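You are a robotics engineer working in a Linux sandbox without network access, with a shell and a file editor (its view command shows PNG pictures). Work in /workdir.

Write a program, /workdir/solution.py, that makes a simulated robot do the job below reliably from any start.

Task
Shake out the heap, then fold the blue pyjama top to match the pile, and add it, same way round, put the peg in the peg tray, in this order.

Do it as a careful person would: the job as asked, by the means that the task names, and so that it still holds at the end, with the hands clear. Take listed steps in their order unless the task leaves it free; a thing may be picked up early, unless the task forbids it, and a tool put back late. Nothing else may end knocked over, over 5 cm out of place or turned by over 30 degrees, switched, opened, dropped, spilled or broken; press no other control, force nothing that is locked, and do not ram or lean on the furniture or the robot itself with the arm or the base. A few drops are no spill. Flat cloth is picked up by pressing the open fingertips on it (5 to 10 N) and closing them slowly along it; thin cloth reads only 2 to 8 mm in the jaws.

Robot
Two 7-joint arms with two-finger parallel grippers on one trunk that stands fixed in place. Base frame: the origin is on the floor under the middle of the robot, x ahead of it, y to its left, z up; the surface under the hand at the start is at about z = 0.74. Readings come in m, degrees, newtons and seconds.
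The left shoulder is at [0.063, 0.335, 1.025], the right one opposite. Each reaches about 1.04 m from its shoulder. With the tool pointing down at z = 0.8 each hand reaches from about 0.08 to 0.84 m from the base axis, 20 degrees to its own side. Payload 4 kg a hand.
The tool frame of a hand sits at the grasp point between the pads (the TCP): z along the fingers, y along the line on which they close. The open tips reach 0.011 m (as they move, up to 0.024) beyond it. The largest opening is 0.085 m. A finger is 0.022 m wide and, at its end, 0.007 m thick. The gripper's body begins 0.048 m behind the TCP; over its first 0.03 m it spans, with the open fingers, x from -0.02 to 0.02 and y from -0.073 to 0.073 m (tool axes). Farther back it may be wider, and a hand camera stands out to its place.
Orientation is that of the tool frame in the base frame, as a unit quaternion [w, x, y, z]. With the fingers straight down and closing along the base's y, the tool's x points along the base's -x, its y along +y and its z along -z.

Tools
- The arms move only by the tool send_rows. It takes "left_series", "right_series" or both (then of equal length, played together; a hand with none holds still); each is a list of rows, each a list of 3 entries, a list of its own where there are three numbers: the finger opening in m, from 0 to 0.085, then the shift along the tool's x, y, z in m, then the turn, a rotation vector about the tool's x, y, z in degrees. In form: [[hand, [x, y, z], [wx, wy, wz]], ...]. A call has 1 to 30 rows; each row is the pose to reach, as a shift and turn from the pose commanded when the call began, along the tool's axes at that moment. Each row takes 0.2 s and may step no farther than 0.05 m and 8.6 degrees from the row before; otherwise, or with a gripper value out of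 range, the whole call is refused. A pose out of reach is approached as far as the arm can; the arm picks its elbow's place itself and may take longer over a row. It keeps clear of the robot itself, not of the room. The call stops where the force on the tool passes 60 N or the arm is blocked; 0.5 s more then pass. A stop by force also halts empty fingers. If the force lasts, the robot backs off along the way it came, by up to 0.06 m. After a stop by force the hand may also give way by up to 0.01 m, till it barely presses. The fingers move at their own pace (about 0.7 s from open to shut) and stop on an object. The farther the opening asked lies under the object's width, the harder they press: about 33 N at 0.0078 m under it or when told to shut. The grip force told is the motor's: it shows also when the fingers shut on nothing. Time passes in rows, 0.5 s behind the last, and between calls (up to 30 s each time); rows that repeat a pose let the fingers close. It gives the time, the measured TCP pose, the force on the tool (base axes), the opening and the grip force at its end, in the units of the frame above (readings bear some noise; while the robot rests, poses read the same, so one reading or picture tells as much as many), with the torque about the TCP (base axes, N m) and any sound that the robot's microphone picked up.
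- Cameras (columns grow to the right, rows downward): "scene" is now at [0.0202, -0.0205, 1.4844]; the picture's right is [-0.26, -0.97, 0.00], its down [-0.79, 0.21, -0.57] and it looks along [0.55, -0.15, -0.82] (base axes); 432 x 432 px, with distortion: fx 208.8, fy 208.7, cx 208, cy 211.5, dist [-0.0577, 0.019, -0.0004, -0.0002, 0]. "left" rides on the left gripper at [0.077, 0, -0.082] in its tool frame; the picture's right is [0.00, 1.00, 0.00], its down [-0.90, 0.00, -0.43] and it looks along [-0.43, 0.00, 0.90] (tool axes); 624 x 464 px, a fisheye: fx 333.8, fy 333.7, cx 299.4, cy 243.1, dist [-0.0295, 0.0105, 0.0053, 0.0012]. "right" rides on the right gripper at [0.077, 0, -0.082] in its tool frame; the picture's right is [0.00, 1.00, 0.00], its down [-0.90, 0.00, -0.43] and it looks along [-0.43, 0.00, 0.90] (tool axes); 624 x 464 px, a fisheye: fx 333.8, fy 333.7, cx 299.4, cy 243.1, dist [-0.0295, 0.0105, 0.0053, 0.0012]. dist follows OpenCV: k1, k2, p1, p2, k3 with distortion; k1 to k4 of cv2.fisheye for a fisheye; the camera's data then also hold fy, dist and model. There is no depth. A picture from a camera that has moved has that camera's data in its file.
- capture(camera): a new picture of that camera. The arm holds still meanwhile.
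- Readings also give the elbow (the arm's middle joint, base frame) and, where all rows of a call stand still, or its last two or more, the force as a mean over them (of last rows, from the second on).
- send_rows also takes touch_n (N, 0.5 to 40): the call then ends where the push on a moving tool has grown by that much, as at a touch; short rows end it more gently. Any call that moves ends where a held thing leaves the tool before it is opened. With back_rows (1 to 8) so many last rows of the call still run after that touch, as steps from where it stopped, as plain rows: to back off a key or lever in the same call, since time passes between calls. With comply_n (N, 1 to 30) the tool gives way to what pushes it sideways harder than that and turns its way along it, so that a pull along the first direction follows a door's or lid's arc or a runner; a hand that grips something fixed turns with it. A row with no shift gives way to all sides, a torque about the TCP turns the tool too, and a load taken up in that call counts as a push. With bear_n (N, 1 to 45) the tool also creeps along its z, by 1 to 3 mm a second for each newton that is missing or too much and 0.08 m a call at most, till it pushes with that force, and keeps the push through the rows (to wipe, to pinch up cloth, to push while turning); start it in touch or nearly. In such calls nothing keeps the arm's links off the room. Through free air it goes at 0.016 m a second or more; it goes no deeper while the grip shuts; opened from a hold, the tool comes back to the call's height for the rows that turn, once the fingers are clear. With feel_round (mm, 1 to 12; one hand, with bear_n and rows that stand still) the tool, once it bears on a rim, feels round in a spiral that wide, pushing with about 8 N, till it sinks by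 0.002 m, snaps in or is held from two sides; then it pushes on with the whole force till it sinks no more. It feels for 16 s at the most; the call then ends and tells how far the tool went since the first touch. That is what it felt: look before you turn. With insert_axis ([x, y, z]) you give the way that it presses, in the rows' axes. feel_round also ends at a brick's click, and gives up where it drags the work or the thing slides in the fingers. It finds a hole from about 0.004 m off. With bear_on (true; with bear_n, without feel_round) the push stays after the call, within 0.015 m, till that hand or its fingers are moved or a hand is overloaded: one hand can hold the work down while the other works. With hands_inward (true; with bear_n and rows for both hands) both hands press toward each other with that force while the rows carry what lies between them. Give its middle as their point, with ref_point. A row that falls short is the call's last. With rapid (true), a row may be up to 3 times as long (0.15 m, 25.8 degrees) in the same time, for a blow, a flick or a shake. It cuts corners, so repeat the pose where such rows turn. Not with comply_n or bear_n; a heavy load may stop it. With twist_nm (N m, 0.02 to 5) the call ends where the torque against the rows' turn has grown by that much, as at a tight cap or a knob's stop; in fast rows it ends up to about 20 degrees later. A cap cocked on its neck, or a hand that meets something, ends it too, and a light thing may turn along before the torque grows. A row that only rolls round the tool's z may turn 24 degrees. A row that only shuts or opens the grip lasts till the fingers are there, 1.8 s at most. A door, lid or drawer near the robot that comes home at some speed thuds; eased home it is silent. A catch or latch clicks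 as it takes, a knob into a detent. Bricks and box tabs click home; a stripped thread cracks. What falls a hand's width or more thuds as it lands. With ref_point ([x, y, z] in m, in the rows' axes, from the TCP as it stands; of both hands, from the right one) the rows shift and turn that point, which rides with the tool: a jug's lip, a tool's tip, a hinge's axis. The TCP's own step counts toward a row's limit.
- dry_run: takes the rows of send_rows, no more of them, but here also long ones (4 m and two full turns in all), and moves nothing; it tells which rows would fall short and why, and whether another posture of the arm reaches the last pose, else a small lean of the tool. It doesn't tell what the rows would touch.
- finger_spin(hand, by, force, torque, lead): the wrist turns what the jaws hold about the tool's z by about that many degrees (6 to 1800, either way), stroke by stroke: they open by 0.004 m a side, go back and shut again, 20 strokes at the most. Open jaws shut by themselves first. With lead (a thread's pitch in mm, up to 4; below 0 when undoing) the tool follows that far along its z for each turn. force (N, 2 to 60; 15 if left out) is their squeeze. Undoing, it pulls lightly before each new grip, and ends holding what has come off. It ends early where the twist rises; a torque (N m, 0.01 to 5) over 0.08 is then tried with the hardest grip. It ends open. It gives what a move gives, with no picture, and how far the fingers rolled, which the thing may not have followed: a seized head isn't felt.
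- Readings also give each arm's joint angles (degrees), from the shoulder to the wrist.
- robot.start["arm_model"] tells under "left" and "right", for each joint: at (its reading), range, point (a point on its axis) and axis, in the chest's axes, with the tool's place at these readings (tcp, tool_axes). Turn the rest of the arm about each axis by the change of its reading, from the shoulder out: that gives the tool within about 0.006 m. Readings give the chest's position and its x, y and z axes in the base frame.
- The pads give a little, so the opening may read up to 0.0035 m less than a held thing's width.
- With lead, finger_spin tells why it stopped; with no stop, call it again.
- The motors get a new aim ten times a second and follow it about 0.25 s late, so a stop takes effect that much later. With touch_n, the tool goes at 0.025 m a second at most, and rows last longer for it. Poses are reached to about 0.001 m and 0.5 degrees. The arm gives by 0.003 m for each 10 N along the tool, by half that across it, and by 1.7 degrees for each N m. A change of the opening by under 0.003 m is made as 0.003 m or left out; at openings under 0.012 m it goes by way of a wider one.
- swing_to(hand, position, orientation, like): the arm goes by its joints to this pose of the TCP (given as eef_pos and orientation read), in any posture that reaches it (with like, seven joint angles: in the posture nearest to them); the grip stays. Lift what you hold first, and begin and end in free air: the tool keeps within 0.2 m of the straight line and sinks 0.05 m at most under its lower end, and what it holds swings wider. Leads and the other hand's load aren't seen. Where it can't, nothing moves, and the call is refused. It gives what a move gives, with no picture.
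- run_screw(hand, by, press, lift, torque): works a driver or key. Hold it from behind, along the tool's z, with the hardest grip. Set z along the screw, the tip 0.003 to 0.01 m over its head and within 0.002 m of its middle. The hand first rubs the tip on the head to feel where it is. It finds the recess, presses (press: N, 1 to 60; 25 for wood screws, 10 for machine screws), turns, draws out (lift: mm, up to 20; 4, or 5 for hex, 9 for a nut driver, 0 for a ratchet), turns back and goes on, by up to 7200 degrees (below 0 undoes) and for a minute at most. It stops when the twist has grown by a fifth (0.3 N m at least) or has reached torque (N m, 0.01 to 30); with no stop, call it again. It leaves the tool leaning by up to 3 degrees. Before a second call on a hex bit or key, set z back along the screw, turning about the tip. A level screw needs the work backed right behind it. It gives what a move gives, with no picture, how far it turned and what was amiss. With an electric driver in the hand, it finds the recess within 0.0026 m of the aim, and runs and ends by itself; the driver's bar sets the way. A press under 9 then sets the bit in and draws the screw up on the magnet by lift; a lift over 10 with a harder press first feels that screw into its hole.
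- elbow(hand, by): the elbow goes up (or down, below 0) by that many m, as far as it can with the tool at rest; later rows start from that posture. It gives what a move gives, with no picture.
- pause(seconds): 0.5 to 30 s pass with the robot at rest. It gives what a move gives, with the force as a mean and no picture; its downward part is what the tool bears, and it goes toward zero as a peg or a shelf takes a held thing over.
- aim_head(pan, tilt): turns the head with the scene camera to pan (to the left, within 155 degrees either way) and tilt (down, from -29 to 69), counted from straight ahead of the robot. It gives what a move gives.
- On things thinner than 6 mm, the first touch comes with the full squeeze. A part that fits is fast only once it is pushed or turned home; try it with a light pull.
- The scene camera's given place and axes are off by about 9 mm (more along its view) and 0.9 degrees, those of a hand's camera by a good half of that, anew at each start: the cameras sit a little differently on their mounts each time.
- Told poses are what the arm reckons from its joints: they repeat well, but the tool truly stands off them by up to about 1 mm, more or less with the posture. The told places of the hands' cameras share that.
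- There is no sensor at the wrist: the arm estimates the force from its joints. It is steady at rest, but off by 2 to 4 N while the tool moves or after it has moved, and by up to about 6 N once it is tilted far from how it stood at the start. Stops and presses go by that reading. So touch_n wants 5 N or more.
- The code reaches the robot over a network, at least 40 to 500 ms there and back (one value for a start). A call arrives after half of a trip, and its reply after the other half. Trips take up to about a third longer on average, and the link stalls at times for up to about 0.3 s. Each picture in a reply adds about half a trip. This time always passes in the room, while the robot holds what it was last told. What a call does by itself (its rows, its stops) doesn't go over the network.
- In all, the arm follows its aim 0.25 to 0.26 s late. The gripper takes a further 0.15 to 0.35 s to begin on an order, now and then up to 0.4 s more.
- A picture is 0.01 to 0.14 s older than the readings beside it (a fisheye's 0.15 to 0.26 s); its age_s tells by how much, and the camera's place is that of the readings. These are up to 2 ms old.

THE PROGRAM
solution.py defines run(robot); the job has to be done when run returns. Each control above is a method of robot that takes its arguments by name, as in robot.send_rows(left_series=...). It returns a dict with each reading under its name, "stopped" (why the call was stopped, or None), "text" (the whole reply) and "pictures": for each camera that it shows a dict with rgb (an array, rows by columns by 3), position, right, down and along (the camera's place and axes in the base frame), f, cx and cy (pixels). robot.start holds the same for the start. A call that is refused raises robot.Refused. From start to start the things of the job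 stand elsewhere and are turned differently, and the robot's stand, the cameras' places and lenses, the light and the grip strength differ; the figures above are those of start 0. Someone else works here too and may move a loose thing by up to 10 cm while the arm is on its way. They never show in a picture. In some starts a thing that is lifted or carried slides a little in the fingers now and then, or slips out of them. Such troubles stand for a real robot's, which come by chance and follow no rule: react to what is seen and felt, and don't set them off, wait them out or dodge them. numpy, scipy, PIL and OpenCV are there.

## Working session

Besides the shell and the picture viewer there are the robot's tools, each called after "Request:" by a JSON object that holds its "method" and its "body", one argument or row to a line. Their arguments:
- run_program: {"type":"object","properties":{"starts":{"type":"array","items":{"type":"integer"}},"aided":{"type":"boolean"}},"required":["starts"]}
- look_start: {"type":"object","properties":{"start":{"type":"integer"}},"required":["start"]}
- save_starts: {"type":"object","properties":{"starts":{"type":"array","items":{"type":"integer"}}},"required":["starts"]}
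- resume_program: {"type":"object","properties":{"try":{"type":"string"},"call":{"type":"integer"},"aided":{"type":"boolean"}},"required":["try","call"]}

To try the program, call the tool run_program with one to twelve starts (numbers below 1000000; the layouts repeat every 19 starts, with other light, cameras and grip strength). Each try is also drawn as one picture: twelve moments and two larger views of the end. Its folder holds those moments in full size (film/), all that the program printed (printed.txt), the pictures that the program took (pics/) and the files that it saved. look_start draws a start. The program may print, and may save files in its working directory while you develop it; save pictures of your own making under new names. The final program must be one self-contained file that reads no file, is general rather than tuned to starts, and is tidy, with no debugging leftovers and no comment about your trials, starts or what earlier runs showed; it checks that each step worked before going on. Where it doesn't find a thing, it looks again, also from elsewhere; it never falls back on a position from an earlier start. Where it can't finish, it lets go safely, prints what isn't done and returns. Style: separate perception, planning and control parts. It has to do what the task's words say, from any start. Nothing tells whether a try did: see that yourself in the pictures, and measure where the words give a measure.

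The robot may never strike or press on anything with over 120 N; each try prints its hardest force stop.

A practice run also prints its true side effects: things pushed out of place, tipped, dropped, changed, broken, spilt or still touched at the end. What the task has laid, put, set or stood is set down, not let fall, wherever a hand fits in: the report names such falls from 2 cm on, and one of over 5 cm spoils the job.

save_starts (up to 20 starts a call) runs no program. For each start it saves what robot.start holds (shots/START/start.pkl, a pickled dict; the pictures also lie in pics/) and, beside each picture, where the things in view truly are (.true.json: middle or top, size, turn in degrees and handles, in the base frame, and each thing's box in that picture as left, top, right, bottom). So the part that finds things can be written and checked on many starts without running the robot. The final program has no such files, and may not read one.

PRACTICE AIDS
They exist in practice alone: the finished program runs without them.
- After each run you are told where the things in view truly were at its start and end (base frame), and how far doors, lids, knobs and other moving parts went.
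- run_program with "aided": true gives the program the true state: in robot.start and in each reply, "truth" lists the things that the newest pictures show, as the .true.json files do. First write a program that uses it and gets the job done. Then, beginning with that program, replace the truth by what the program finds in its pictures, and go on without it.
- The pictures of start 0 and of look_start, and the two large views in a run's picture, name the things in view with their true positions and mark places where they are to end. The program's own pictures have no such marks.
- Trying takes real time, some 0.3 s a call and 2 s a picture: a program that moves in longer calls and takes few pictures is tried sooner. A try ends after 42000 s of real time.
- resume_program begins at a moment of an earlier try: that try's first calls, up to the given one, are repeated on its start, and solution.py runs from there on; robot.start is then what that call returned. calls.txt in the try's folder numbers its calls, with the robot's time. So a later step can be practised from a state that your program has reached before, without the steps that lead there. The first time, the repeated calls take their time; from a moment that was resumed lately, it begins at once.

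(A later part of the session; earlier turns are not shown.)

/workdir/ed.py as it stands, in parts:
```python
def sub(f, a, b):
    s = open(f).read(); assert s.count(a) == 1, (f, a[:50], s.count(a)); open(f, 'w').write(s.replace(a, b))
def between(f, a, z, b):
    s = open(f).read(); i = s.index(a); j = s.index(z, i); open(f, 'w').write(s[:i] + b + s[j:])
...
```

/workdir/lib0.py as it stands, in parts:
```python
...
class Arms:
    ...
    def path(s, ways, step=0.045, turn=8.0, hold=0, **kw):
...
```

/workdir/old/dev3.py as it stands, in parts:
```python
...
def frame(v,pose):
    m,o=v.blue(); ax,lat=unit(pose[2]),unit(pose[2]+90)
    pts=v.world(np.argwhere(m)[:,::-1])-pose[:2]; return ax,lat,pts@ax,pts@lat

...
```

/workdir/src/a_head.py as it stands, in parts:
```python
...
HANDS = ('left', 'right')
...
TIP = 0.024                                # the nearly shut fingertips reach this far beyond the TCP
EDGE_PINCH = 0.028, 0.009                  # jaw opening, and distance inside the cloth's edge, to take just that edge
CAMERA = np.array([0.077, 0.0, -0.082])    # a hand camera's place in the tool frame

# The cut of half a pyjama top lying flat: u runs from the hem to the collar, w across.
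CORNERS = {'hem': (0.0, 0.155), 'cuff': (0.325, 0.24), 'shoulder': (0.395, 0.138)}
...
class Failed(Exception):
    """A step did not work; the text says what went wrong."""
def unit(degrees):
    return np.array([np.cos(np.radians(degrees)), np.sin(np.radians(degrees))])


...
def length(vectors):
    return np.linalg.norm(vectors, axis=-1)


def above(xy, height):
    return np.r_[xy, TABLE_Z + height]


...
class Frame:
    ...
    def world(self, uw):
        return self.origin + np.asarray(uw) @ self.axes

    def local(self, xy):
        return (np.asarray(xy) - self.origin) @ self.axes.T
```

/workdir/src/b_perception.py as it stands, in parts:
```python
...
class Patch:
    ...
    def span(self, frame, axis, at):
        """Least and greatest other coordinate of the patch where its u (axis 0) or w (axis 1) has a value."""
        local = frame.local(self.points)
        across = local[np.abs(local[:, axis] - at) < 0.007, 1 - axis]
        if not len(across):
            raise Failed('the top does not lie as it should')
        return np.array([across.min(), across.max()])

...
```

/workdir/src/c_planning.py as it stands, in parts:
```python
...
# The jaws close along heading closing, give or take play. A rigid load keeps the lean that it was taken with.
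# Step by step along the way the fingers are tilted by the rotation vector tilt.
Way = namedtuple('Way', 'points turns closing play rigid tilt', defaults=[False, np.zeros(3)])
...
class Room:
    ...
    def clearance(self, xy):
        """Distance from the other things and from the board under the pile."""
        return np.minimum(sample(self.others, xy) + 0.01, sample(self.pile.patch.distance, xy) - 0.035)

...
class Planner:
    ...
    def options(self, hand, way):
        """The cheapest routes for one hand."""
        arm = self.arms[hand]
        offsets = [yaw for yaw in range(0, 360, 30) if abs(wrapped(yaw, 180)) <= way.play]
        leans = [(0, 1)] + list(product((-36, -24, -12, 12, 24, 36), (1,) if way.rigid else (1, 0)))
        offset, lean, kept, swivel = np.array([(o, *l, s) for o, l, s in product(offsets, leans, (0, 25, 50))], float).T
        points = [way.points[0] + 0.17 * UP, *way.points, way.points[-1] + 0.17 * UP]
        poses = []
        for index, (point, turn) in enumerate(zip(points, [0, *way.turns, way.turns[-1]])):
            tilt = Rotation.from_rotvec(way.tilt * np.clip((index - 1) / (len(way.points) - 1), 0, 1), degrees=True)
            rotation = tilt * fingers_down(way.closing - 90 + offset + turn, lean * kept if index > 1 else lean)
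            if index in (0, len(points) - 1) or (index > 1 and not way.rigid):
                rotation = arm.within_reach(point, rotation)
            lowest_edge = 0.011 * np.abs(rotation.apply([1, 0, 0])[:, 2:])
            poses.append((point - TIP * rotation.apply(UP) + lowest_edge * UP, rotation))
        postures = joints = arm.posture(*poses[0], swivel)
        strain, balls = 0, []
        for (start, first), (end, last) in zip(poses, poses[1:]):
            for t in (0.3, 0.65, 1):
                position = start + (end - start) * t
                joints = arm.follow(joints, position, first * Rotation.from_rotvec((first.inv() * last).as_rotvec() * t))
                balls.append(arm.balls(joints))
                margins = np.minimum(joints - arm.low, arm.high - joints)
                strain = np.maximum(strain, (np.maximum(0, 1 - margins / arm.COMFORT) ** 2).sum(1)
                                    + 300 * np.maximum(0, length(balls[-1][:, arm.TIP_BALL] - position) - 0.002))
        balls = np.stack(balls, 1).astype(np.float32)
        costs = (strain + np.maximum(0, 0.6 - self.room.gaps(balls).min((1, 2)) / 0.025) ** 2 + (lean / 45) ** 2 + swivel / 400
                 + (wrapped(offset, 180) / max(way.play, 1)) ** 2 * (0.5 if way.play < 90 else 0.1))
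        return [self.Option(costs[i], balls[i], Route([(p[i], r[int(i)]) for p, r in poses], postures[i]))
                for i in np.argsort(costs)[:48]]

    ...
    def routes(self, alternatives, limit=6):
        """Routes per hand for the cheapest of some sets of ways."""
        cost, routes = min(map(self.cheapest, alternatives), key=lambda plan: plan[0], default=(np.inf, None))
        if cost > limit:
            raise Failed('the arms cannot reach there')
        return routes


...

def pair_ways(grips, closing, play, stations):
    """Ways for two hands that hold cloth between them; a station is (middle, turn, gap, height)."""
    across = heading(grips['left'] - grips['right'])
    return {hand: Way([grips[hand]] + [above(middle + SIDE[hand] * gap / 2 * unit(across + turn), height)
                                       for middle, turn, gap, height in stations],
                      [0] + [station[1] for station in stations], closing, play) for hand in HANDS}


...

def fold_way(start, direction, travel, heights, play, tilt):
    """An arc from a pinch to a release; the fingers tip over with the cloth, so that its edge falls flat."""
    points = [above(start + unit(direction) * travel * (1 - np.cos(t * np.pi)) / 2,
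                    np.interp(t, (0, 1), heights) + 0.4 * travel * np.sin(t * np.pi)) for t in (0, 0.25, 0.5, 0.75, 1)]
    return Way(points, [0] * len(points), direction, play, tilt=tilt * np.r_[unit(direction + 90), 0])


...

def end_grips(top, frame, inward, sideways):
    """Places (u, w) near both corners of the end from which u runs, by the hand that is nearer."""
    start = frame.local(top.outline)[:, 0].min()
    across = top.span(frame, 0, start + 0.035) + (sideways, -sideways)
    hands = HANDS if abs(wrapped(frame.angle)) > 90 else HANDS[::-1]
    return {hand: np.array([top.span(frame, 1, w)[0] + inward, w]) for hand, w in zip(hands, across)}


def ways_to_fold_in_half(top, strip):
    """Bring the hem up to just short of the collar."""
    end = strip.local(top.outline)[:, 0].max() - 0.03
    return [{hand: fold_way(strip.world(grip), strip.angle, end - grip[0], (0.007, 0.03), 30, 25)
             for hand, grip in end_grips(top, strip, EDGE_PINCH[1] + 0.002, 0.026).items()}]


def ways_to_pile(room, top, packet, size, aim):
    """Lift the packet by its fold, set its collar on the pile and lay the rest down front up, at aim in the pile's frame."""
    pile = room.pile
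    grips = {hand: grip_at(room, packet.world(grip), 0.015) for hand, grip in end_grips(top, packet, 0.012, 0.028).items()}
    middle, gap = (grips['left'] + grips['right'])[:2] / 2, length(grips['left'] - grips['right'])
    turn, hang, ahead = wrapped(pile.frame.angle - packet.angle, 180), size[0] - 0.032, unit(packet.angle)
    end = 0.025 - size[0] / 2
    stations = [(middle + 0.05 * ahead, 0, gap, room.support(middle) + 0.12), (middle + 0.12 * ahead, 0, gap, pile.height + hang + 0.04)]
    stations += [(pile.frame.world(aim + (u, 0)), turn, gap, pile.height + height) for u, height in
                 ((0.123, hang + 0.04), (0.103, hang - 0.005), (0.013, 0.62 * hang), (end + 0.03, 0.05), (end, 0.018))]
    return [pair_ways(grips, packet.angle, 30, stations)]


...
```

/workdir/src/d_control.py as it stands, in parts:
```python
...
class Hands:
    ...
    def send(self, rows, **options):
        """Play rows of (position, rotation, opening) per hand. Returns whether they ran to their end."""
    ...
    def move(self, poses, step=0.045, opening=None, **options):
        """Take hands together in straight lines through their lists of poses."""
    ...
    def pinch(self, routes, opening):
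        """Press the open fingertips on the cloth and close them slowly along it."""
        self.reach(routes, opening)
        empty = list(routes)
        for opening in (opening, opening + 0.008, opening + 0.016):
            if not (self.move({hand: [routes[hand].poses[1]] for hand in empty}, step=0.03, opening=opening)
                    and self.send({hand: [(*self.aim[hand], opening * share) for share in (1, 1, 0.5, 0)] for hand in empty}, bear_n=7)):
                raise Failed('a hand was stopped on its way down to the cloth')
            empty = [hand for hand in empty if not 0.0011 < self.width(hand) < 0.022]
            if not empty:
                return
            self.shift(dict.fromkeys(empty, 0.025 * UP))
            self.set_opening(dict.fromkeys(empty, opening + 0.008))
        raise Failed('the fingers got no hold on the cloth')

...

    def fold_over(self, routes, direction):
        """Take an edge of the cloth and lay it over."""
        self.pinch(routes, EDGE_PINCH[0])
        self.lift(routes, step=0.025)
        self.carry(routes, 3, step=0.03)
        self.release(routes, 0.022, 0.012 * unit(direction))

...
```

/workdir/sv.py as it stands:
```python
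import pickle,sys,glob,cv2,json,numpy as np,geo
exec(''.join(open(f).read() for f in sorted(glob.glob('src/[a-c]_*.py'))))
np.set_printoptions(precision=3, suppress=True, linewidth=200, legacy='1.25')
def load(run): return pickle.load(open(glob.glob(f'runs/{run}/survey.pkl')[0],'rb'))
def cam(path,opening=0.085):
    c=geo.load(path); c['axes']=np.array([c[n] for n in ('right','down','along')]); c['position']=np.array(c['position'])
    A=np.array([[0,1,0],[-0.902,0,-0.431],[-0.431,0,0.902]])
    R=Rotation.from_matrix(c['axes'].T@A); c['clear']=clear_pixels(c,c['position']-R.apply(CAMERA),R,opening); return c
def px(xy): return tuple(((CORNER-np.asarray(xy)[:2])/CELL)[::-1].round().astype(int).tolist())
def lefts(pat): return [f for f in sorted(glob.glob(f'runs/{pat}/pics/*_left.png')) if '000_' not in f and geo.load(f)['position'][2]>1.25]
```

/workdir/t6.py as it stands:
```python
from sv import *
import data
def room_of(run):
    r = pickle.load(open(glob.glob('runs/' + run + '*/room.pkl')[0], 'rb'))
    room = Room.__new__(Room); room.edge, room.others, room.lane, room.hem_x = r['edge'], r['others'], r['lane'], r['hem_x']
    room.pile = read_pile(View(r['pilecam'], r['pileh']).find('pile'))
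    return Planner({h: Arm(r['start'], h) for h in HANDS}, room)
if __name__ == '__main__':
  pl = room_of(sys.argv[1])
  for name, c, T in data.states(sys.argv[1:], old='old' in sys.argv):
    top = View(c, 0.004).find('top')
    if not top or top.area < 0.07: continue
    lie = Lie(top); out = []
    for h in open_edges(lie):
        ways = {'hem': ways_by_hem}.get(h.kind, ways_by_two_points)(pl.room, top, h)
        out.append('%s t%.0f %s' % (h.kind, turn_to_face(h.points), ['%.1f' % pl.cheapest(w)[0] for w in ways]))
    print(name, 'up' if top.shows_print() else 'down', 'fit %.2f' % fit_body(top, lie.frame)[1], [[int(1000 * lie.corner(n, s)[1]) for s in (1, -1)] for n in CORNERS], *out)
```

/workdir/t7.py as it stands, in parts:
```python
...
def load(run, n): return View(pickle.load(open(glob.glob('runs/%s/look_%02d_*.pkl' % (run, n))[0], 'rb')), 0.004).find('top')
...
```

```bash
cd /workdir && python3 t9.py 019 024 025
```

```text
019_start1:16 [0.216 0.194] turn 1 fill 0.90 bulge [0.002 0.003] neck depth 0.067 w -0.010 dark 0.039 edges [ 4 -2 -5  5] True
024_start1:5 [0.222 0.202] turn 1 fill 0.91 bulge [0.002 0.004] neck depth 0.055 w 0.010 dark 0.047 edges [13 -4 11 12] True
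025_start24:19 [0.227 0.2  ] turn 5 fill 0.85 bulge [0.012 0.   ] neck depth 0.061 w 0.022 dark 0.056 edges [-3 -4 -3 13] False
025_start30:18 [0.228 0.219] turn 3 fill 0.81 bulge [0.015 0.002] neck depth 0.055 w 0.032 dark 0.061 edges [  4 -31   4   0] False
025_start34:16 [0.226 0.187] turn 1 fill 0.91 bulge [0.004 0.003] neck depth 0.055 w 0.000 dark 0.046 edges [-1  2  1  3] True
025_start42:18 [0.223 0.228] turn 0 fill 0.85 bulge [0.008 0.002] neck depth 0.059 w 0.012 dark 0.049 edges [  4 -24   2  16] False
```

View /workdir/view/a.png

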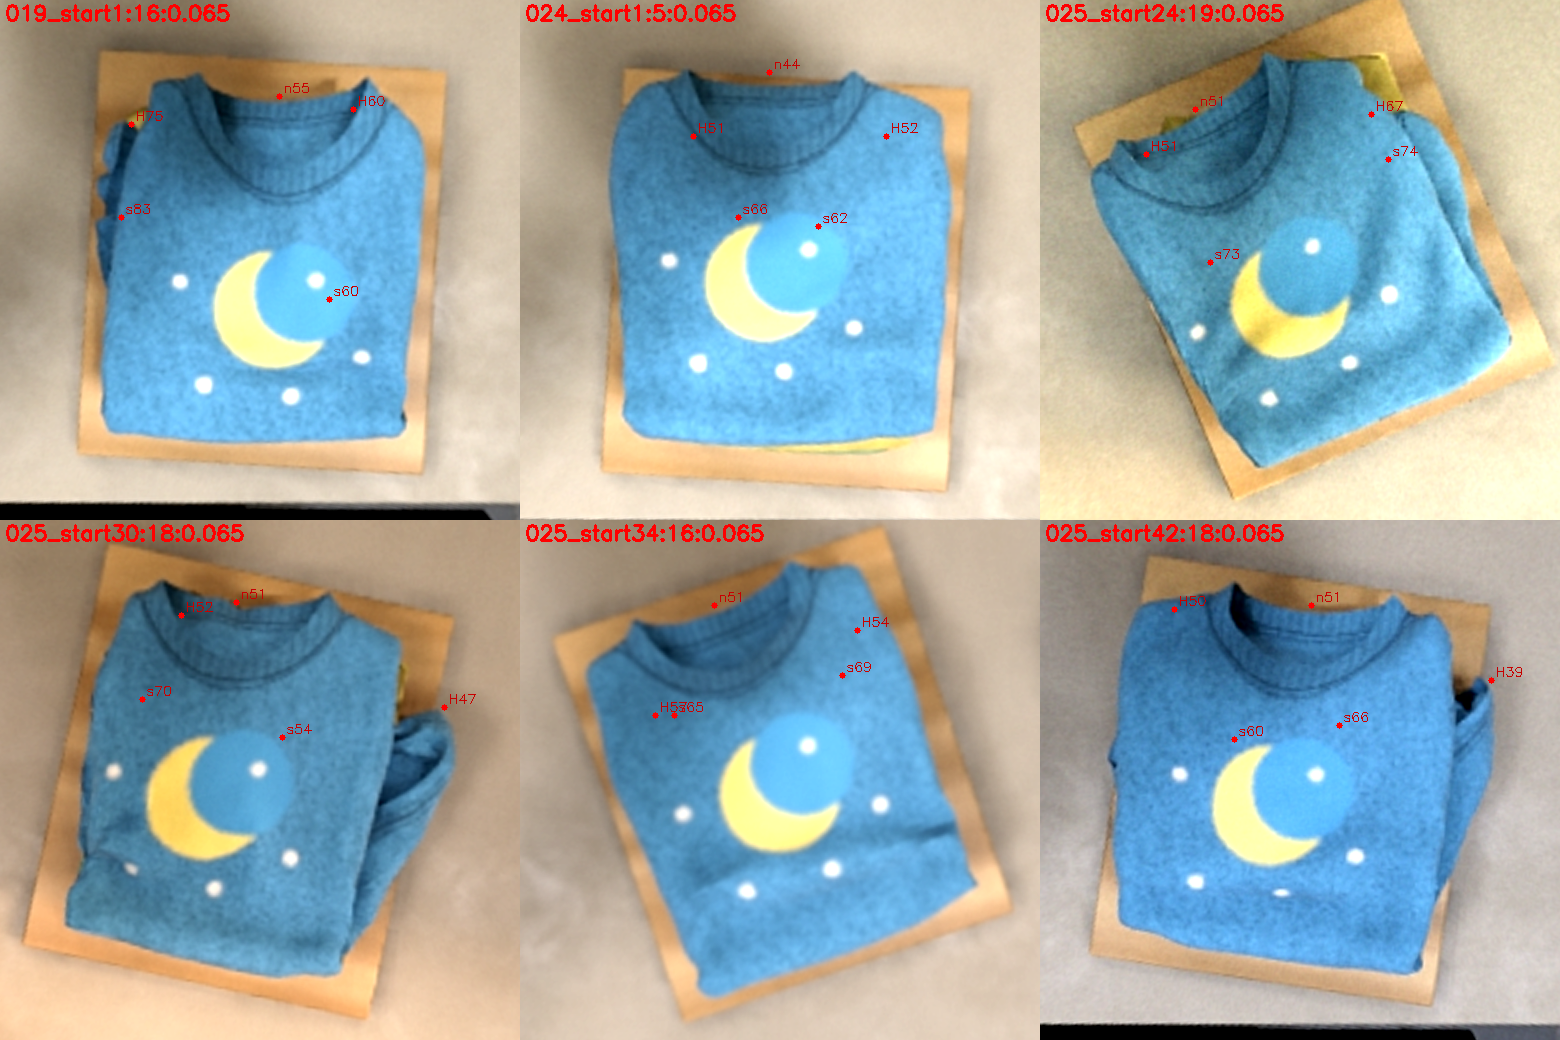

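```bash
cd /workdir && cat src/exp3.py; cut -c1-200 src/exproom.py; cat ed.py ev.sh looks.py big2.py
```

```text
_release = Hands.release
def _rel(self, routes, *a, **k):
    DEV['rel'] = DEV.get('rel', 0) + 1
    if DEV['rel'] > 2:
        for h in routes: self.picture(h)
    _release(self, routes, *a, **k)
Hands.release = _rel
def run(robot):
    job = resumed(robot)
    top = job.look(); body = fit_body(top, Lie(top).frame)[0]
    packet = job.fold(top, body)
    job.add_to_pile(*packet)

import base64, zlib, types
BLOB = pickle.loads(zlib.decompress(base64.b64decode('eJzNnGdgVFX77QUp0qWqo7P36GtBUSEFhBRCUUeJERFsKCJiFBQpAoqKihVFkpAw6ZDQe+9NgiC9d6TZsCL2Duo9Z85v5YVz7//er5cva/mUPec8z9l7r31m4rBKuaNWnRf991Kk8cjKT/cb3H
def resumed(robot):
    robot.start.update(BLOB['start'])
    job = Job(robot); job.hands.mount_error = {h: np.array(v) for h, v in BLOB['mount'].items()}
    room = job.room = Room.__new__(Room); room.edge, room.lane, room.hem_x = BLOB['edge'], BLOB['lane'], BLOB['hem_x']
    m = np.zeros(GRID, bool); m[tuple(np.array(BLOB['others']).T)] = True; room.others = distance_to(m)
    o, a, size, h, line = BLOB['pile']
    view = types.SimpleNamespace(seen=np.ones(GRID, bool), height=BLOB['pileh'])
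    room.pile = Pile(Frame(*o, a), np.array(size), h, Patch(view, np.array([_px(p) for p in line], np.int32)[:, None]))
    job.planner = Planner(job.hands.arms, room)
    return job
def sub(f, a, b):
    s = open(f).read(); assert s.count(a) == 1, (f, a[:50], s.count(a)); open(f, 'w').write(s.replace(a, b))
def between(f, a, z, b):
    s = open(f).read(); i = s.index(a); j = s.index(z, i); open(f, 'w').write(s[:i] + b + s[j:])
A, B, C, D, E, V = ['src/' + n + '.py' for n in ('a_head', 'b_perception', 'c_planning', 'd_control', 'e_task', 'devlog')]
#!/bin/bash
# ev.sh RUNPREFIX : events of the logs
for d in /workdir/runs/$1*; do echo "--- $d"; grep -E '^(===|FAILED|LOOK|ROOM|REFUSED|Traceback|   fit|   plan|[A-Za-z]*Error)|STOPPED' $d/log.txt | grep -vE '^LOOK [0-9]+ pile' | cut -c1-${2:-170}; done
"""looks.py RUNDIR... [first last]: contact sheet of annotated looks -> view/a.png"""
import sys, glob, cv2, numpy as np
dirs = [a for a in sys.argv[1:] if not a.lstrip('-').isdigit()]
nums = [int(a) for a in sys.argv[1:] if a.lstrip('-').isdigit()]
ims = []
for d in dirs:
    for dd in sorted(glob.glob('runs/' + d + '*')):
        fs = sorted(glob.glob(dd + '/look_*.jpg'), key=lambda f: int(f.split('look_')[1].split('_')[0]))
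        if nums:
            fs = fs[nums[0]:] if nums[0] < 0 else [f for f in fs if nums[0] <= int(f.split('look_')[1].split('_')[0]) <= nums[-1]]
        else:
            fs = [f for f in fs if 'top' in f][2:]
        for f in fs:
            im = cv2.imread(f)
            head = im[:52, :260].copy()
            im = im[70:470, 130:660].copy()
            m = (head[..., 1] > 200) & (head[..., 2] > 200) & (head[..., 0] < 90)
            im[:52, :260][m] = (0, 0, 255)
            cv2.putText(im, dd[5:], (5, 390), 0, 0.6, (0, 0, 255), 2)
            ims.append(im)
cols = 4 if len(ims) > 6 else 3 if len(ims) > 2 else len(ims)
while len(ims) % cols: ims.append(ims[0] * 0)
sheet = np.vstack([np.hstack(ims[i:i + cols]) for i in range(0, len(ims), cols)])
s = min(1, 1600 / sheet.shape[1])
cv2.imwrite('view/a.png', cv2.resize(sheet, None, fx=s, fy=s, interpolation=cv2.INTER_AREA))
print(len(ims), sheet.shape)
"""big2.py RUN:n[:h] ...: enlarged looks -> view/a.png"""
import sys, glob, cv2, numpy as np, pickle, sv
from big import fine, truth_of
ims = []
for a in sys.argv[1:]:
    run, n, *h = a.split(':'); n = int(n); h = float(h[0]) if h else 0.006
    d = glob.glob('runs/' + run)[0]
    cam = pickle.load(open(glob.glob(d + '/look_%02d_*.pkl' % n)[0], 'rb'))
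    p = sv.View(cam, h).find('top'); mid = (p.outline.min(0) + p.outline.max(0)) / 2
    cell = 0.001 if p.area > 0.045 else 0.0006
    im = np.ascontiguousarray(fine(cam, mid, cell, h=h)[..., ::-1]); im = np.clip((im.astype(float) - 40) * 1.35, 0, 255).astype(np.uint8)
    t = truth_of(d, n)
    if t:
        for c, name in zip(t['own_corners'] + [t['neck']], ['H', 'H', 's', 's', 'n']):
            q = tuple(int(v) for v in (260 - (np.array(c[:2]) - mid) / cell)[::-1]); cv2.circle(im, q, 3, (0, 0, 255), -1); cv2.putText(im, '%s%d' % (name, round((c[2] - 0.74) * 1000)), (q[0] + 4, q[1] - 4), 0, 0.45, (0, 0, 200), 1)
    cv2.putText(im, a, (5, 20), 0, 0.7, (0, 0, 255), 2); ims.append(im)
while len(ims) % 3 and len(ims) > 3: ims.append(ims[0] * 0)
cv2.imwrite('view/a.png', np.vstack([np.hstack(ims[i:i + 3]) for i in range(0, len(ims), 3)]))
```

```bash
cd /workdir && cat > /tmp/p.py <<'EOF'
import sys; sys.path.insert(0,'/workdir')
from ed import *
sub(A, "EDGE_PINCH = 0.028, 0.009                  # jaw opening, and distance inside the cloth's edge, to take just that edge\n",
"""EDGE_PINCH = 0.028, 0.009                  # jaw opening, and distance inside the cloth's edge, to take just that edge
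DEEP_PINCH = 0.034, 0.018                  # the same, to take all the layers of a folded edge
TAPER = 0.013                              # each side is folded in farther by this at the hem, which is to be hidden
""")
sub(C, "# Step by step along the way the fingers are tilted by the rotation vector tilt.", "# Over the way's last four legs the fingers are tilted by the rotation vector tilt.")
sub(C, "way.tilt * np.clip((index - 1) / (len(way.points) - 1), 0, 1)", "way.tilt * np.clip(1 + (index - len(way.points)) / 4, 0, 1)")
sub(C, """(lean / 45) ** 2 + swivel / 400
                 + (wrapped""", """swivel / 400
                 + (lean / 45) ** 2 + (lean / 35) ** 4 * (way.play < 90) + (wrapped""")
sub(C, """def pair_ways(grips, closing, play, stations):""", """def pair_ways(grips, closing, play, stations, **manner):""")
sub(C, """closing, play) for hand in HANDS}""", """closing, play, **manner) for hand in HANDS}""")
between(C, "def fold_way(", "def end_grips(", '''def tipping(direction, degrees):
    """The tilt that lets the fingertips trail a hand going in a direction, so that the edge they hold falls flat."""
    return degrees * np.r_[unit(direction + 90), 0]


def fold_way(start, direction, travel, heights, play, tilt):
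    """An arc from a pinch to a release."""
    points = [above(start + unit(direction) * travel * (1 - np.cos(t * np.pi)) / 2,
                    np.interp(t, (0, 1), heights) + 0.4 * travel * np.sin(t * np.pi)) for t in (0, 0.25, 0.5, 0.75, 1)]
    return Way(points, [0] * len(points), direction, play, tilt=tipping(direction, tilt))


def ways_to_fold_side(room, top, body, side):
    """Fold a side in at half the pile's width, by the hem's corner and the sleeve's tip."""
    inset = EDGE_PINCH[1]
    uw = body.local(top.points) * (1, side)
    outermost = uw[np.argmax(np.where(uw[:, 0] > 0.26, uw @ (0.3, 1), -1))]
    sleeve = uw[length(uw - outermost) < 0.04, 0].mean().clip(0.29, 0.35)
    ways = []
    for u, tuck, release, play in ((0.028, TAPER, 0.02, 30), (sleeve, 0, 0.028, 60)):
        w = (side * top.span(body, 0, u)).max() - inset
        w -= np.clip(0.03 - room.clearance([body.world((u, side * w))])[0], 0, 0.04)
        travel = min(2 * (w - inset), w + 0.2) - room.pile.size[1] + 2 * tuck    # closing the jaws draws some cloth in
        if travel < 0.02:
            raise Failed('the top is too narrow to fold')
        ways.append(fold_way(body.world((u, side * w)), body.angle - 90 * side, travel, (0.004, release), play, 43))
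    return [dict(zip(HANDS, order)) for order in (ways, ways[::-1])]


''')
sub(C, """    end = strip.local(top.outline)[:, 0].max() - 0.03
""", """    end = strip.local(top.outline)[:, 0].max() - 0.042
""")
sub(C, "EDGE_PINCH[1] + 0.002, 0.026", "DEEP_PINCH[1], 0.022")
sub(C, "    end = 0.025 - size[0] / 2\n", "    end = 0.028 - size[0] / 2\n")
sub(C, "return [pair_ways(grips, packet.angle, 30, stations)]", "return [pair_ways(grips, packet.angle, 30, stations, tilt=tipping(pile.frame.angle + 180, 30))]")
between(D, "        for opening in (opening, opening + 0.008", "            empty = [hand for", """        for opening in (opening, opening + 0.008, opening + 0.016):
            if not self.move({hand: [routes[hand].poses[1]] for hand in empty}, step=0.03, opening=opening):
                raise Failed('a hand was stopped on its way down to the cloth')
            self.send({hand: [(*self.aim[hand], opening * share) for share in (1, 1, 0.75, 0.5, 0.25, 0)] for hand in empty}, bear_n=7)
""")
sub(D, """    def fold_over(self, routes, direction):
        \"\"\"Take an edge of the cloth and lay it over.\"\"\"
        self.pinch(routes, EDGE_PINCH[0])""", """    def fold_over(self, routes, direction, opening):
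        \"\"\"Take an edge of the cloth and lay it over.\"\"\"
        self.pinch(routes, opening)""")
EOF
python3 /tmp/p.py; grep -n "STOPPED" runs/025*/log.txt | cut -c1-420 | head -20
```

```text
runs/025_start24/log.txt:71:#53 rows16 touch_n 43s t=140.0 | L p[0.532,0.403,1.262] f[-0.8,-2.1,-0.2] w0.0041 q[-26,18,-29,49,11,100,-88] | R p[0.53,-0.008,1.264] f[0.0,2.9,-3.1] w0.0064 q[25,21,-16,47,7,86,53] | stopped in row 11 (right hand): the force on the tool changed by as much as was asked; the commanded pose now lies on the row's line,as far along as the tool got | STOPPED
runs/025_start24/log.txt:91:#67 rows1 13s t=187.2 | L p[0.596,0.268,0.788] f[-0.4,0.4,-1.4] w0.0000 q[3,46,-16,92,34,42,90] | R p[0.558,-0.004,0.786] f[0.5,1.8,-1.7] w0.0000 q[32,53,-2,72,2,54,47] | stopped in row 1 (left hand): the held thing left the tool; the commanded pose is now the measured one | STOPPED
runs/025_start24/log.txt:94:#70 rows4 bear_n 37s t=192.1 | L p[0.599,0.267,0.768] f[-1.8,-0.4,2.6] w0.0036 q[4,48,-15,93,35,40,88] | R p[0.556,-0.003,0.773] f[0.2,0.1,-2.0] w0.0000 q[32,55,-2,72,2,54,47] | stopped in row 4 (right hand): the held thing left the tool; the commanded pose is now the measured one | STOPPED
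runs/025_start24/log.txt:139:#101 rows9 touch_n 44s t=295.9 | L p[0.532,0.342,1.262] f[-1.8,-3.9,-1.4] w0.0032 q[-4,15,-3,51,0,99,92] | R p[0.526,0.05,1.263] f[-0.5,3.3,-1.5] w0.0036 q[41,20,4,51,-2,78,-128] | stopped in row 6 (left hand): the force on the tool changed by as much as was asked; the commanded pose now lies on the row's line,as far along as the tool got | STOPPED
runs/025_start24/log.txt:164:#119 rows9 touch_n 20s t=365.1 | L p[0.533,0.372,1.264] f[-1.5,-3.2,-0.4] w0.0036 q[8,15,22,51,-8,100,-80] | R p[0.528,0.018,1.266] f[0.1,2.9,-1.9] w0.0043 q[21,19,-23,52,7,79,-8] | stopped in row 8 (right hand): the force on the tool changed by as much as was asked; the commanded pose now lies on the row's line,as far along as the tool got | STOPPED
runs/025_start24/log.txt:232:#169 rows9 touch_n 24s t=537.0 | L p[0.532,0.349,1.263] f[-0.5,-3.6,0.0] w0.0032 q[-4,15,-3,50,1,100,92] | R p[0.528,0.042,1.264] f[-0.4,3.1,-2.8] w0.0032 q[42,20,7,49,-4,80,-126] | stopped in row 9 (right hand): the force on the tool changed by as much as was asked; the commanded pose now lies on the row's line,as far along as the tool got | STOPPED
runs/025_start30/log.txt:69:#51 rows15 touch_n 40s t=145.1 | L p[0.53,0.424,1.262] f[-0.1,-3.0,-0.4] w0.0040 q[-29,18,-31,49,11,100,94] | R p[0.526,0.007,1.264] f[0.8,2.5,-1.9] w0.0065 q[27,19,-15,51,6,82,51] | stopped in row 10 (left hand): the force on the tool changed by as much as was asked; the commanded pose now lies on the row's line,as far along as the tool got | STOPPED
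runs/025_start30/log.txt:156:#111 rows9 touch_n 18s t=339.1 | L p[0.53,0.356,1.263] f[0.4,-2.8,-0.3] w0.0036 q[5,14,14,52,-5,99,-83] | R p[0.526,0.076,1.262] f[1.3,2.7,-0.8] w0.0036 q[35,22,-11,49,5,76,47] | stopped in row 6 (left hand): the force on the tool changed by as much as was asked; the commanded pose now lies on the row's line,as far along as the tool got | STOPPED
runs/025_start34/log.txt:93:#69 rows9 touch_n 24s t=219.1 | L p[0.583,0.202,1.262] f[1.3,-4.3,-0.6] w0.0033 q[21,18,13,48,-6,91,-100] | R p[0.579,-0.086,1.26] f[2.6,3.3,-0.9] w0.0033 q[18,18,-12,52,5,81,62] | stopped in row 7 (right hand): the force on the tool changed by as much as was asked; the commanded pose now lies on the row's line,as far along as the tool got | STOPPED
runs/025_start34/log.txt:116:#85 rows9 touch_n 24s t=276.7 | L p[0.582,0.228,1.265] f[1.7,-4.7,-0.3] w0.0033 q[20,18,1,49,13,92,-78] | R p[0.584,-0.116,1.264] f[2.4,5.7,-0.3] w0.0036 q[1,23,-25,46,-3,88,100] | stopped in row 9 (right hand): the force on the tool changed by as much as was asked; the commanded pose now lies on the row's line,as far along as the tool got | STOPPED
runs/025_start34/log.txt:140:#103 rows9 touch_n 19s t=342.5 | L p[0.58,0.199,1.266] f[0.5,-4.1,-0.2] w0.0026 q[37,19,26,50,3,91,-75] | R p[0.58,-0.089,1.261] f[1.9,5.3,-0.9] w0.0040 q[15,19,-17,51,8,82,61] | stopped in row 7 (right hand): the force on the tool changed by as much as was asked; the commanded pose now lies on the row's line,as far along as the tool got | STOPPED
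runs/025_start34/log.txt:284:#210 rows9 touch_n 3s t=697.1 | L p[0.436,0.46,1.146] f[0.6,-1.1,0.7] w0.0851 q[-45,9,-17,81,-12,87,119] | R p[0.63,-0.563,0.772] f[0.6,0.9,-0.3] w0.0158 q[-14,58,19,67,-19,58,-16] | stopped in row 9 (right hand): the force on the tool changed by as much as was asked; the commanded pose now lies on the row's line,as far along as the tool got | STOPPED
runs/025_start42/log.txt:67:#49 rows15 touch_n 37s t=178.0 | L p[0.485,0.256,1.265] f[-0.2,0.1,0.1] w0.0040 q[17,12,15,54,-9,104,25] | R p[0.481,-0.168,1.263] f[0.1,-0.4,-0.2] w0.0000 q[47,15,28,52,4,103,-111] | stopped in row 10 (right hand): the held thing left the tool; the commanded pose is now the measured one | STOPPED
runs/025_start42/log.txt:112:#79 rows13 touch_n 47s t=292.3 | L p[0.485,0.245,1.264] f[-1.2,-0.7,0.2] w0.0029 q[16,12,12,54,-8,104,23] | R p[0.483,-0.164,1.265] f[0.3,1.3,-0.5] w0.0059 q[19,16,-4,48,1,105,68] | stopped in row 7 (right hand): the force on the tool changed by as much as was asked; the commanded pose now lies on the row's line,as far along as the tool got | STOPPED
runs/025_start42/log.txt:158:#112 rows9 touch_n 20s t=416.5 | L p[0.485,0.203,1.264] f[-0.6,-3.8,-0.6] w0.0032 q[40,16,24,50,5,106,-75] | R p[0.483,-0.126,1.264] f[-0.2,3.0,0.4] w0.0029 q[16,17,-16,48,6,102,61] | stopped in row 8 (right hand): the force on the tool changed by as much as was asked; the commanded pose now lies on the row's line,as far along as the tool got | STOPPED
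runs/025_start42/log.txt:180:#128 rows9 touch_n 20s t=482.8 | L p[0.484,0.189,1.264] f[-1.0,-1.9,1.0] w0.0032 q[13,15,-8,49,3,106,70] | R p[0.482,-0.111,1.262] f[-0.3,2.1,0.3] w0.0032 q[22,14,-7,53,2,97,-118] | stopped in row 7 (left hand): the force on the tool changed by as much as was asked; the commanded pose now lies on the row's line,as far along as the tool got | STOPPED
```

```bash
cd /workdir && awk '/=== fold/{on=1} on' runs/025_start34/log.txt | sed -e 's/ q\[[^]]*\]//g' | cut -c1-260 | head -70
```

```text
=== fold (after call 126, t=428)
   plan ['left', 'right'] cost 0.41
   plan ['left', 'right'] cost 0.51
   route left [[0.748, -0.087, 0.748], [0.748, -0.073, 0.779], [0.747, -0.038, 0.794], [0.746, -0.003, 0.785], [0.746, 0.012, 0.761]] tilts [31, 23, 25, 29, 35, 44, 45]
   route right [[0.43, -0.117, 0.744], [0.429, -0.096, 0.791], [0.428, -0.045, 0.814], [0.427, 0.006, 0.803], [0.426, 0.027, 0.769]] tilts [0, 0, 10, 21, 32, 39, 35]
#127 rows1 2s t=432.0 | L p[0.559,0.14,1.23] f[2.1,-0.9,1.3] w0.0281 | R p[0.436,-0.46,1.146] f[2.7,1.2,-0.1] w0.0277
#128 swing_to 5s t=439.5 | L p[0.736,-0.085,0.94] f[1.4,-0.7,-0.2] w0.0281 | R p[0.436,-0.46,1.147] f[1.8,1.9,-0.8] w0.0277
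#129 swing_to 6s t=447.9 | L p[0.736,-0.085,0.94] f[1.6,-0.8,-0.6] w0.0281 | R p[0.429,-0.117,0.938] f[1.1,-0.3,-1.0] w0.0277
#130 rows6 5s t=449.9 | L p[0.738,-0.088,0.771] f[2.4,-0.7,-1.6] w0.0281 | R p[0.43,-0.117,0.768] f[1.8,-1.4,-0.5] w0.0277
#131 rows4 bear_n 67s t=457.1 | L p[0.744,-0.088,0.768] f[1.6,-0.4,8.3] w0.0020 | R p[0.431,-0.116,0.766] f[0.9,0.2,7.0] w0.0036
#132 rows3 19s t=459.2 | L p[0.744,-0.065,0.798] f[1.3,-1.2,0.0] w0.0020 | R p[0.43,-0.093,0.812] f[1.3,0.5,-2.9] w0.0036
#133 rows7 26s t=462.0 | L p[0.745,0.028,0.776] f[0.5,-2.9,0.5] w0.0020 | R p[0.425,0.042,0.787] f[1.2,0.1,-1.6] w0.0033
#134 rows1 17s t=464.3 | L p[0.745,0.028,0.777] f[1.1,-3.0,1.4] w0.0221 | R p[0.425,0.043,0.787] f[0.3,0.1,-2.3] w0.0224
#135 rows1 7s t=465.4 | L p[0.744,0.041,0.777] f[-1.0,-3.2,0.9] w0.0221 | R p[0.424,0.055,0.786] f[1.6,0.0,-3.3] w0.0224
#136 rows5 6s t=467.4 | L p[0.744,0.03,0.947] f[-1.0,-1.7,3.6] w0.0221 | R p[0.424,0.042,0.959] f[2.5,1.5,-4.1] w0.0224
#137 swing_to 7s t=477.1 | L p[0.744,0.029,0.947] f[-1.4,-1.6,1.0] w0.0221 | R p[0.437,-0.46,1.146] f[1.4,0.4,-2.1] w0.0224
#138 swing_to 4s t=482.6 | L p[0.558,0.14,1.231] f[2.5,-2.6,-1.1] w0.0221 | R p[0.437,-0.46,1.146] f[1.6,0.7,-0.6] w0.0224
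#139 rows1 1s t=484.3 | L p[0.559,0.14,1.231] f[1.7,-2.4,0.4] w0.0851 | R p[0.437,-0.46,1.146] f[1.6,0.6,-0.7] w0.0224
#140 cap left {"top_z": 0.775, "own_corners": [[0.742, 0.186, 0.741], [0.763, -0.018, 0.768], [0.459, 0.005, 0.754], [0.453, 0.205, 0.741]], "lies_open": 0.72, "neck": [0.364, 0.047, 0.745]}
LOOK 12 top mid [0.569 0.089] area 0.1065 whole True rect [0.435 0.298] 0.0 print False
   fit [0.779 0.054] -179.1 fit 0.88
   plan ['left', 'right'] cost 0.52
   plan ['left', 'right'] cost 1.00
   route left [[0.755, 0.191, 0.746], [0.755, 0.18, 0.771], [0.756, 0.155, 0.784], [0.756, 0.129, 0.781], [0.756, 0.118, 0.767]] tilts [12, 12, 14, 23, 34, 45, 46]
   route right [[0.432, 0.233, 0.744], [0.432, 0.209, 0.797], [0.433, 0.15, 0.823], [0.434, 0.091, 0.809], [0.434, 0.066, 0.768]] tilts [8, 0, 10, 21, 32, 42, 42]
#141 rows1 1s t=487.1 | L p[0.558,0.14,1.231] f[1.6,-2.4,0.4] w0.0277 | R p[0.437,-0.46,1.147] f[1.6,0.7,-2.4] w0.0284
#142 swing_to 3s t=492.0 | L p[0.75,0.191,0.939] f[1.4,-0.9,0.4] w0.0277 | R p[0.437,-0.46,1.147] f[0.5,1.8,-0.2] w0.0284
#143 swing_to 6s t=501.7 | L p[0.75,0.191,0.94] f[1.3,-0.3,0.3] w0.0277 | R p[0.43,0.23,0.938] f[1.6,0.8,-1.2] w0.0284
#144 rows6 4s t=503.6 | L p[0.75,0.191,0.771] f[1.2,-1.3,0.4] w0.0277 | R p[0.432,0.233,0.769] f[1.4,0.4,-0.3] w0.0284
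#145 rows4 bear_n 65s t=510.5 | L p[0.753,0.189,0.768] f[0.7,-4.0,7.0] w0.0056 | R p[0.434,0.234,0.768] f[0.1,-2.1,7.9] w0.0040
#146 rows3 20s t=512.4 | L p[0.751,0.177,0.789] f[1.4,-0.7,1.1] w0.0026 | R p[0.432,0.204,0.816] f[2.4,-0.3,0.1] w0.0023
#147 rows8 28s t=514.9 | L p[0.745,0.105,0.784] f[2.8,-0.7,-0.6] w0.0026 | R p[0.436,0.05,0.786] f[2.7,-0.3,-2.4] w0.0023
#148 rows1 14s t=516.4 | L p[0.745,0.106,0.784] f[3.2,-0.3,-0.2] w0.0221 | R p[0.436,0.05,0.786] f[2.7,-0.3,-2.3] w0.0224
#149 rows1 9s t=517.5 | L p[0.745,0.094,0.784] f[3.5,-0.2,0.5] w0.0221 | R p[0.435,0.038,0.786] f[1.3,1.1,-2.9] w0.0224
#150 rows5 10s t=520.0 | L p[0.744,0.106,0.954] f[2.9,0.6,0.5] w0.0221 | R p[0.436,0.049,0.955] f[3.2,-0.3,-1.2] w0.0224
#151 swing_to 5s t=528.2 | L p[0.744,0.106,0.954] f[3.0,0.3,1.2] w0.0221 | R p[0.437,-0.46,1.146] f[0.1,-0.9,-0.9] w0.0224
#152 swing_to 3s t=532.2 | L p[0.559,0.14,1.231] f[1.3,-2.7,0.0] w0.0221 | R p[0.437,-0.46,1.146] f[0.6,-0.8,-0.3] w0.0224
#153 rows1 1s t=534.1 | L p[0.559,0.14,1.231] f[1.2,-2.6,0.0] w0.0851 | R p[0.437,-0.46,1.146] f[0.6,-0.7,-0.2] w0.0224
#154 cap left {"top_z": 0.775, "own_corners": [[0.763, 0.117, 0.753], [0.764, -0.011, 0.767], [0.454, 0.002, 0.758], [0.438, 0.099, 0.753]], "lies_open": 0.51, "neck": [0.363, 0.05, 0.745]}
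LOOK 13 top mid [0.576 0.055] area 0.0758 whole True rect [0.436 0.188] 2.0 print False
   plan ['left', 'right'] cost 2.08
   route left [[0.773, 0.125, 0.751], [0.716, 0.123, 0.868], [0.577, 0.118, 0.92], [0.438, 0.113, 0.88], [0.38, 0.111, 0.772]] tilts [29, 24, 24, 26, 30, 16, 28]
   route right [[0.777, -0.003, 0.751], [0.719, -0.005, 0.866], [0.581, -0.01, 0.917], [0.442, -0.015, 0.877], [0.385, -0.017, 0.772]] tilts [31, 24, 14, 12, 18, 25, 25]
#155 rows1 1s t=536.5 | L p[0.559,0.14,1.231] f[1.2,-2.6,0.1] w0.0284 | R p[0.437,-0.46,1.146] f[0.6,-0.7,-0.2] w0.0284
#156 swing_to 3s t=540.7 | L p[0.559,0.14,1.231] f[1.3,-1.7,-0.1] w0.0284 | R p[0.77,-0.013,0.943] f[2.8,1.0,-1.5] w0.0284
#157 swing_to 6s t=549.6 | L p[0.769,0.136,0.943] f[0.5,-1.8,1.4] w0.0284 | R p[0.77,-0.013,0.943] f[1.2,0.6,-0.1] w0.0284
#158 rows6 5s t=551.6 | L p[0.772,0.134,0.773] f[-0.2,-0.9,1.5] w0.0284 | R p[0.772,-0.012,0.773] f[2.5,0.7,0.0] w0.0284
#159 rows4 bear_n 109s t=562.8 | L p[0.774,0.13,0.77] f[-1.1,-0.3,8.2] w0.0026 | R p[0.774,-0.007,0.771] f[0.9,0.4,7.8] w0.0033
#160 rows6 20s t=564.9 | L p[0.712,0.132,0.887] f[0.3,-0.7,0.2] w0.0026 | R p[0.714,-0.006,0.885] f[1.5,-2.4,-2.2] w0.0026
#161 rows16 49s t=568.8 | L p[0.377,0.116,0.794] f[1.1,-1.0,0.3] w0.0026 | R p[0.375,-0.016,0.793] f[2.0,1.0,-2.4] w0.0026
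#162 rows1 17s t=570.3 | L p[0.377,0.116,0.794] f[0.6,-1.4,0.2] w0.0221 | R p[0.375,-0.016,0.793] f[1.9,-0.8,-2.5] w0.0215
#163 rows1 8s t=571.2 | L p[0.365,0.115,0.794] f[0.9,-0.5,-0.3] w0.0221 | R p[0.363,-0.016,0.794] f[1.6,1.9,-1.8] w0.0215
#164 rows5 12s t=573.2 | L p[0.372,0.119,0.964] f[0.7,-0.5,0.2] w0.0221 | R p[0.375,-0.016,0.963] f[1.4,0.7,-2.0] w0.0215
#165 swing_to 5s t=580.4 | L p[0.372,0.119,0.963] f[0.6,-1.5,0.6] w0.0221 | R p[0.436,-0.46,1.146] f[1.8,1.5,-2.2] w0.0215
#166 swing_to 6s t=589.4 | L p[0.482,0.129,1.15] f[1.8,-2.5,1.1] w0.0221 | R p[0.437,-0.46,1.146] f[3.3,1.2,-0.2] w0.0215
#167 rows1 1s t=591.1 | L p[0.482,0.129,1.15] f[1.2,-1.9,1.0] w0.0851 | R p[0.437,-0.46,1.146] f[3.4,1.3,-0.1] w0.0215
#168 cap left {"top_z": 0.782, "own_corners": [[0.363, 0.098, 0.746], [0.369, -0.021, 0.755], [0.457, -0.001, 0.753], [0.445, 0.096, 0.752]], "lies_open": 0.27, "neck": [0.372, 0.047, 0.745]}
LOOK 14 top mid [0.472 0.049] area 0.0385 whole True rect [0.217 0.195] 2.0 print False
#169 swing_to 2s t=595.0 | L p[0.436,0.46,1.147] f[2.2,-1.6,0.1] w0.0851 | R p[0.437,-0.46,1.146] f[0.9,0.7,-2.7] w0.0215
#170 swing_to 2s t=597.2 | L p[0.437,0.46,1.147] f[1.9,-2.1,0.0] w0.0851 | R p[0.564,-0.378,1.1] f[0.5,0.8,-1.6] w0.0215
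#171 rows1 1s t=599.0 | L p[0.437,0.46,1.147] f[1.9,-2.1,0.0] w0.0851 | R p[0.564,-0.378,1.1] f[0.5,0.9,-1.6] w0.0851
#172 cap right {"top_z": 0.782, "own_corners": [[0.363, 0.098, 0.746], [0.369, -0.021, 0.755], [0.457, -0.001, 0.753], [0.445, 0.096, 0.752]], "lies_open": 0.27, "neck": [0.372, 0.047, 0.745]}
LOOK 15 pile mid [ 0.529 -0.299] area 0.0375 whole True rect [0.222 0.184] 20.4 print 
=== add_to_pile (after call 172, t=599)
   plan ['left', 'right'] cost 0.36
   route left [[0.56, 0.115, 0.757], [0.51, 0.113, 0.862], [0.44, 0.111, 1.019], [0.623, -0.198, 1.022], [0.604, -0.205, 0.977], [0.52, -0.236, 0.91], [0.457, -0.259, 0.844], [0.429, -0.27, 0.812]] tilts [11, 11, 11, 11, 29, 26, 17, 12, 12, 17]
   route right [[0.568, -0.009, 0.759], [0.518, -0.011, 0.864], [0.448, -0.013, 1.021], [0.669, -0.313, 1.021], [0.651, -0.32, 0.976], [0.566, -0.351, 0.911], [0.504, -0.375, 0.847], [0.476, -0.385, 0.815]] tilts [23, 23, 23, 23, 23, 22, 24, 24, 24, 24]
#173 rows1 1s t=601.3 | L p[0.437,0.46,1.147] f[1.8,-2.0,0.0] w0.0403 | R p[0.564,-0.378,1.1] f[0.5,0.8,-1.7] w0.0399
#174 swing_to 8s t=612.6 | L p[0.437,0.46,1.147] f[0.5,-0.7,0.9] w0.0403 | R p[0.568,-0.018,0.951] f[1.2,-0.6,0.2] w0.0399
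#175 swing_to 3s t=616.2 | L p[0.561,0.12,0.95] f[0.8,-2.2,0.5] w0.0403 | R p[0.569,-0.019,0.951] f[3.7,-0.6,0.0] w0.0399
```

```bash
cd /workdir && ls shots | head -30 | tr '\n' ' '; python3 - <<'EOF'
import json,glob
f=glob.glob('shots/1/pics/*scene*.true.json')[0]
for t in json.load(open(f)) if isinstance(json.load(open(f)),list) else json.load(open(f)).values(): print(json.dumps(t)[:700])
EOF
cat runs/025_start34/printed.txt | head; ls runs/025_start34/film
```

```text
0 1 10 11 12 13 14 15 16 17 18 2 3 4 5 6 7 8 9 0.0
[{"name": "blue pyjama top", "centre": [0.453, 0.069, 0.772], "corners": [[0.501, -0.048, 0.748], [0.552, 0.025, 0.742], [0.382, 0.168, 0.744], [0.352, 0.12, 0.744]], "top_z": 0.851, "own_corners": [[0.374, 0.065, 0.741], [0.446, 0.073, 0.741], [0.502, -0.029, 0.741], [0.398, 0.146, 0.741]], "lies_open": 0.2, "neck": [0.537, 0.046, 0.745], "box": [119, 183, 171, 240]}, {"name": "peg", "centre": [0.357, -0.557, 0.748], "size": [0.078, 0.02, 0.016], "yaw": -153.0, "tilt": 0, "foot_top_z": [0.74, 0.756], "box": [292, 177, 312, 192]}, {"name": "peg tray", "top": [0.716, -0.579, 0.744], "size": [0.09, 0.12], "yaw": -104.0}, {"name": "folded yellow pyjama top", "centre": [0.362, -0.292, 0.779], "s
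00_0s.png
01_46s.png
02_81s.png
03_109s.png
04_141s.png
05_184s.png
06_235s.png
07_301s.png
08_385s.png
09_483s.png
10_601s.png
11_715s.png
```

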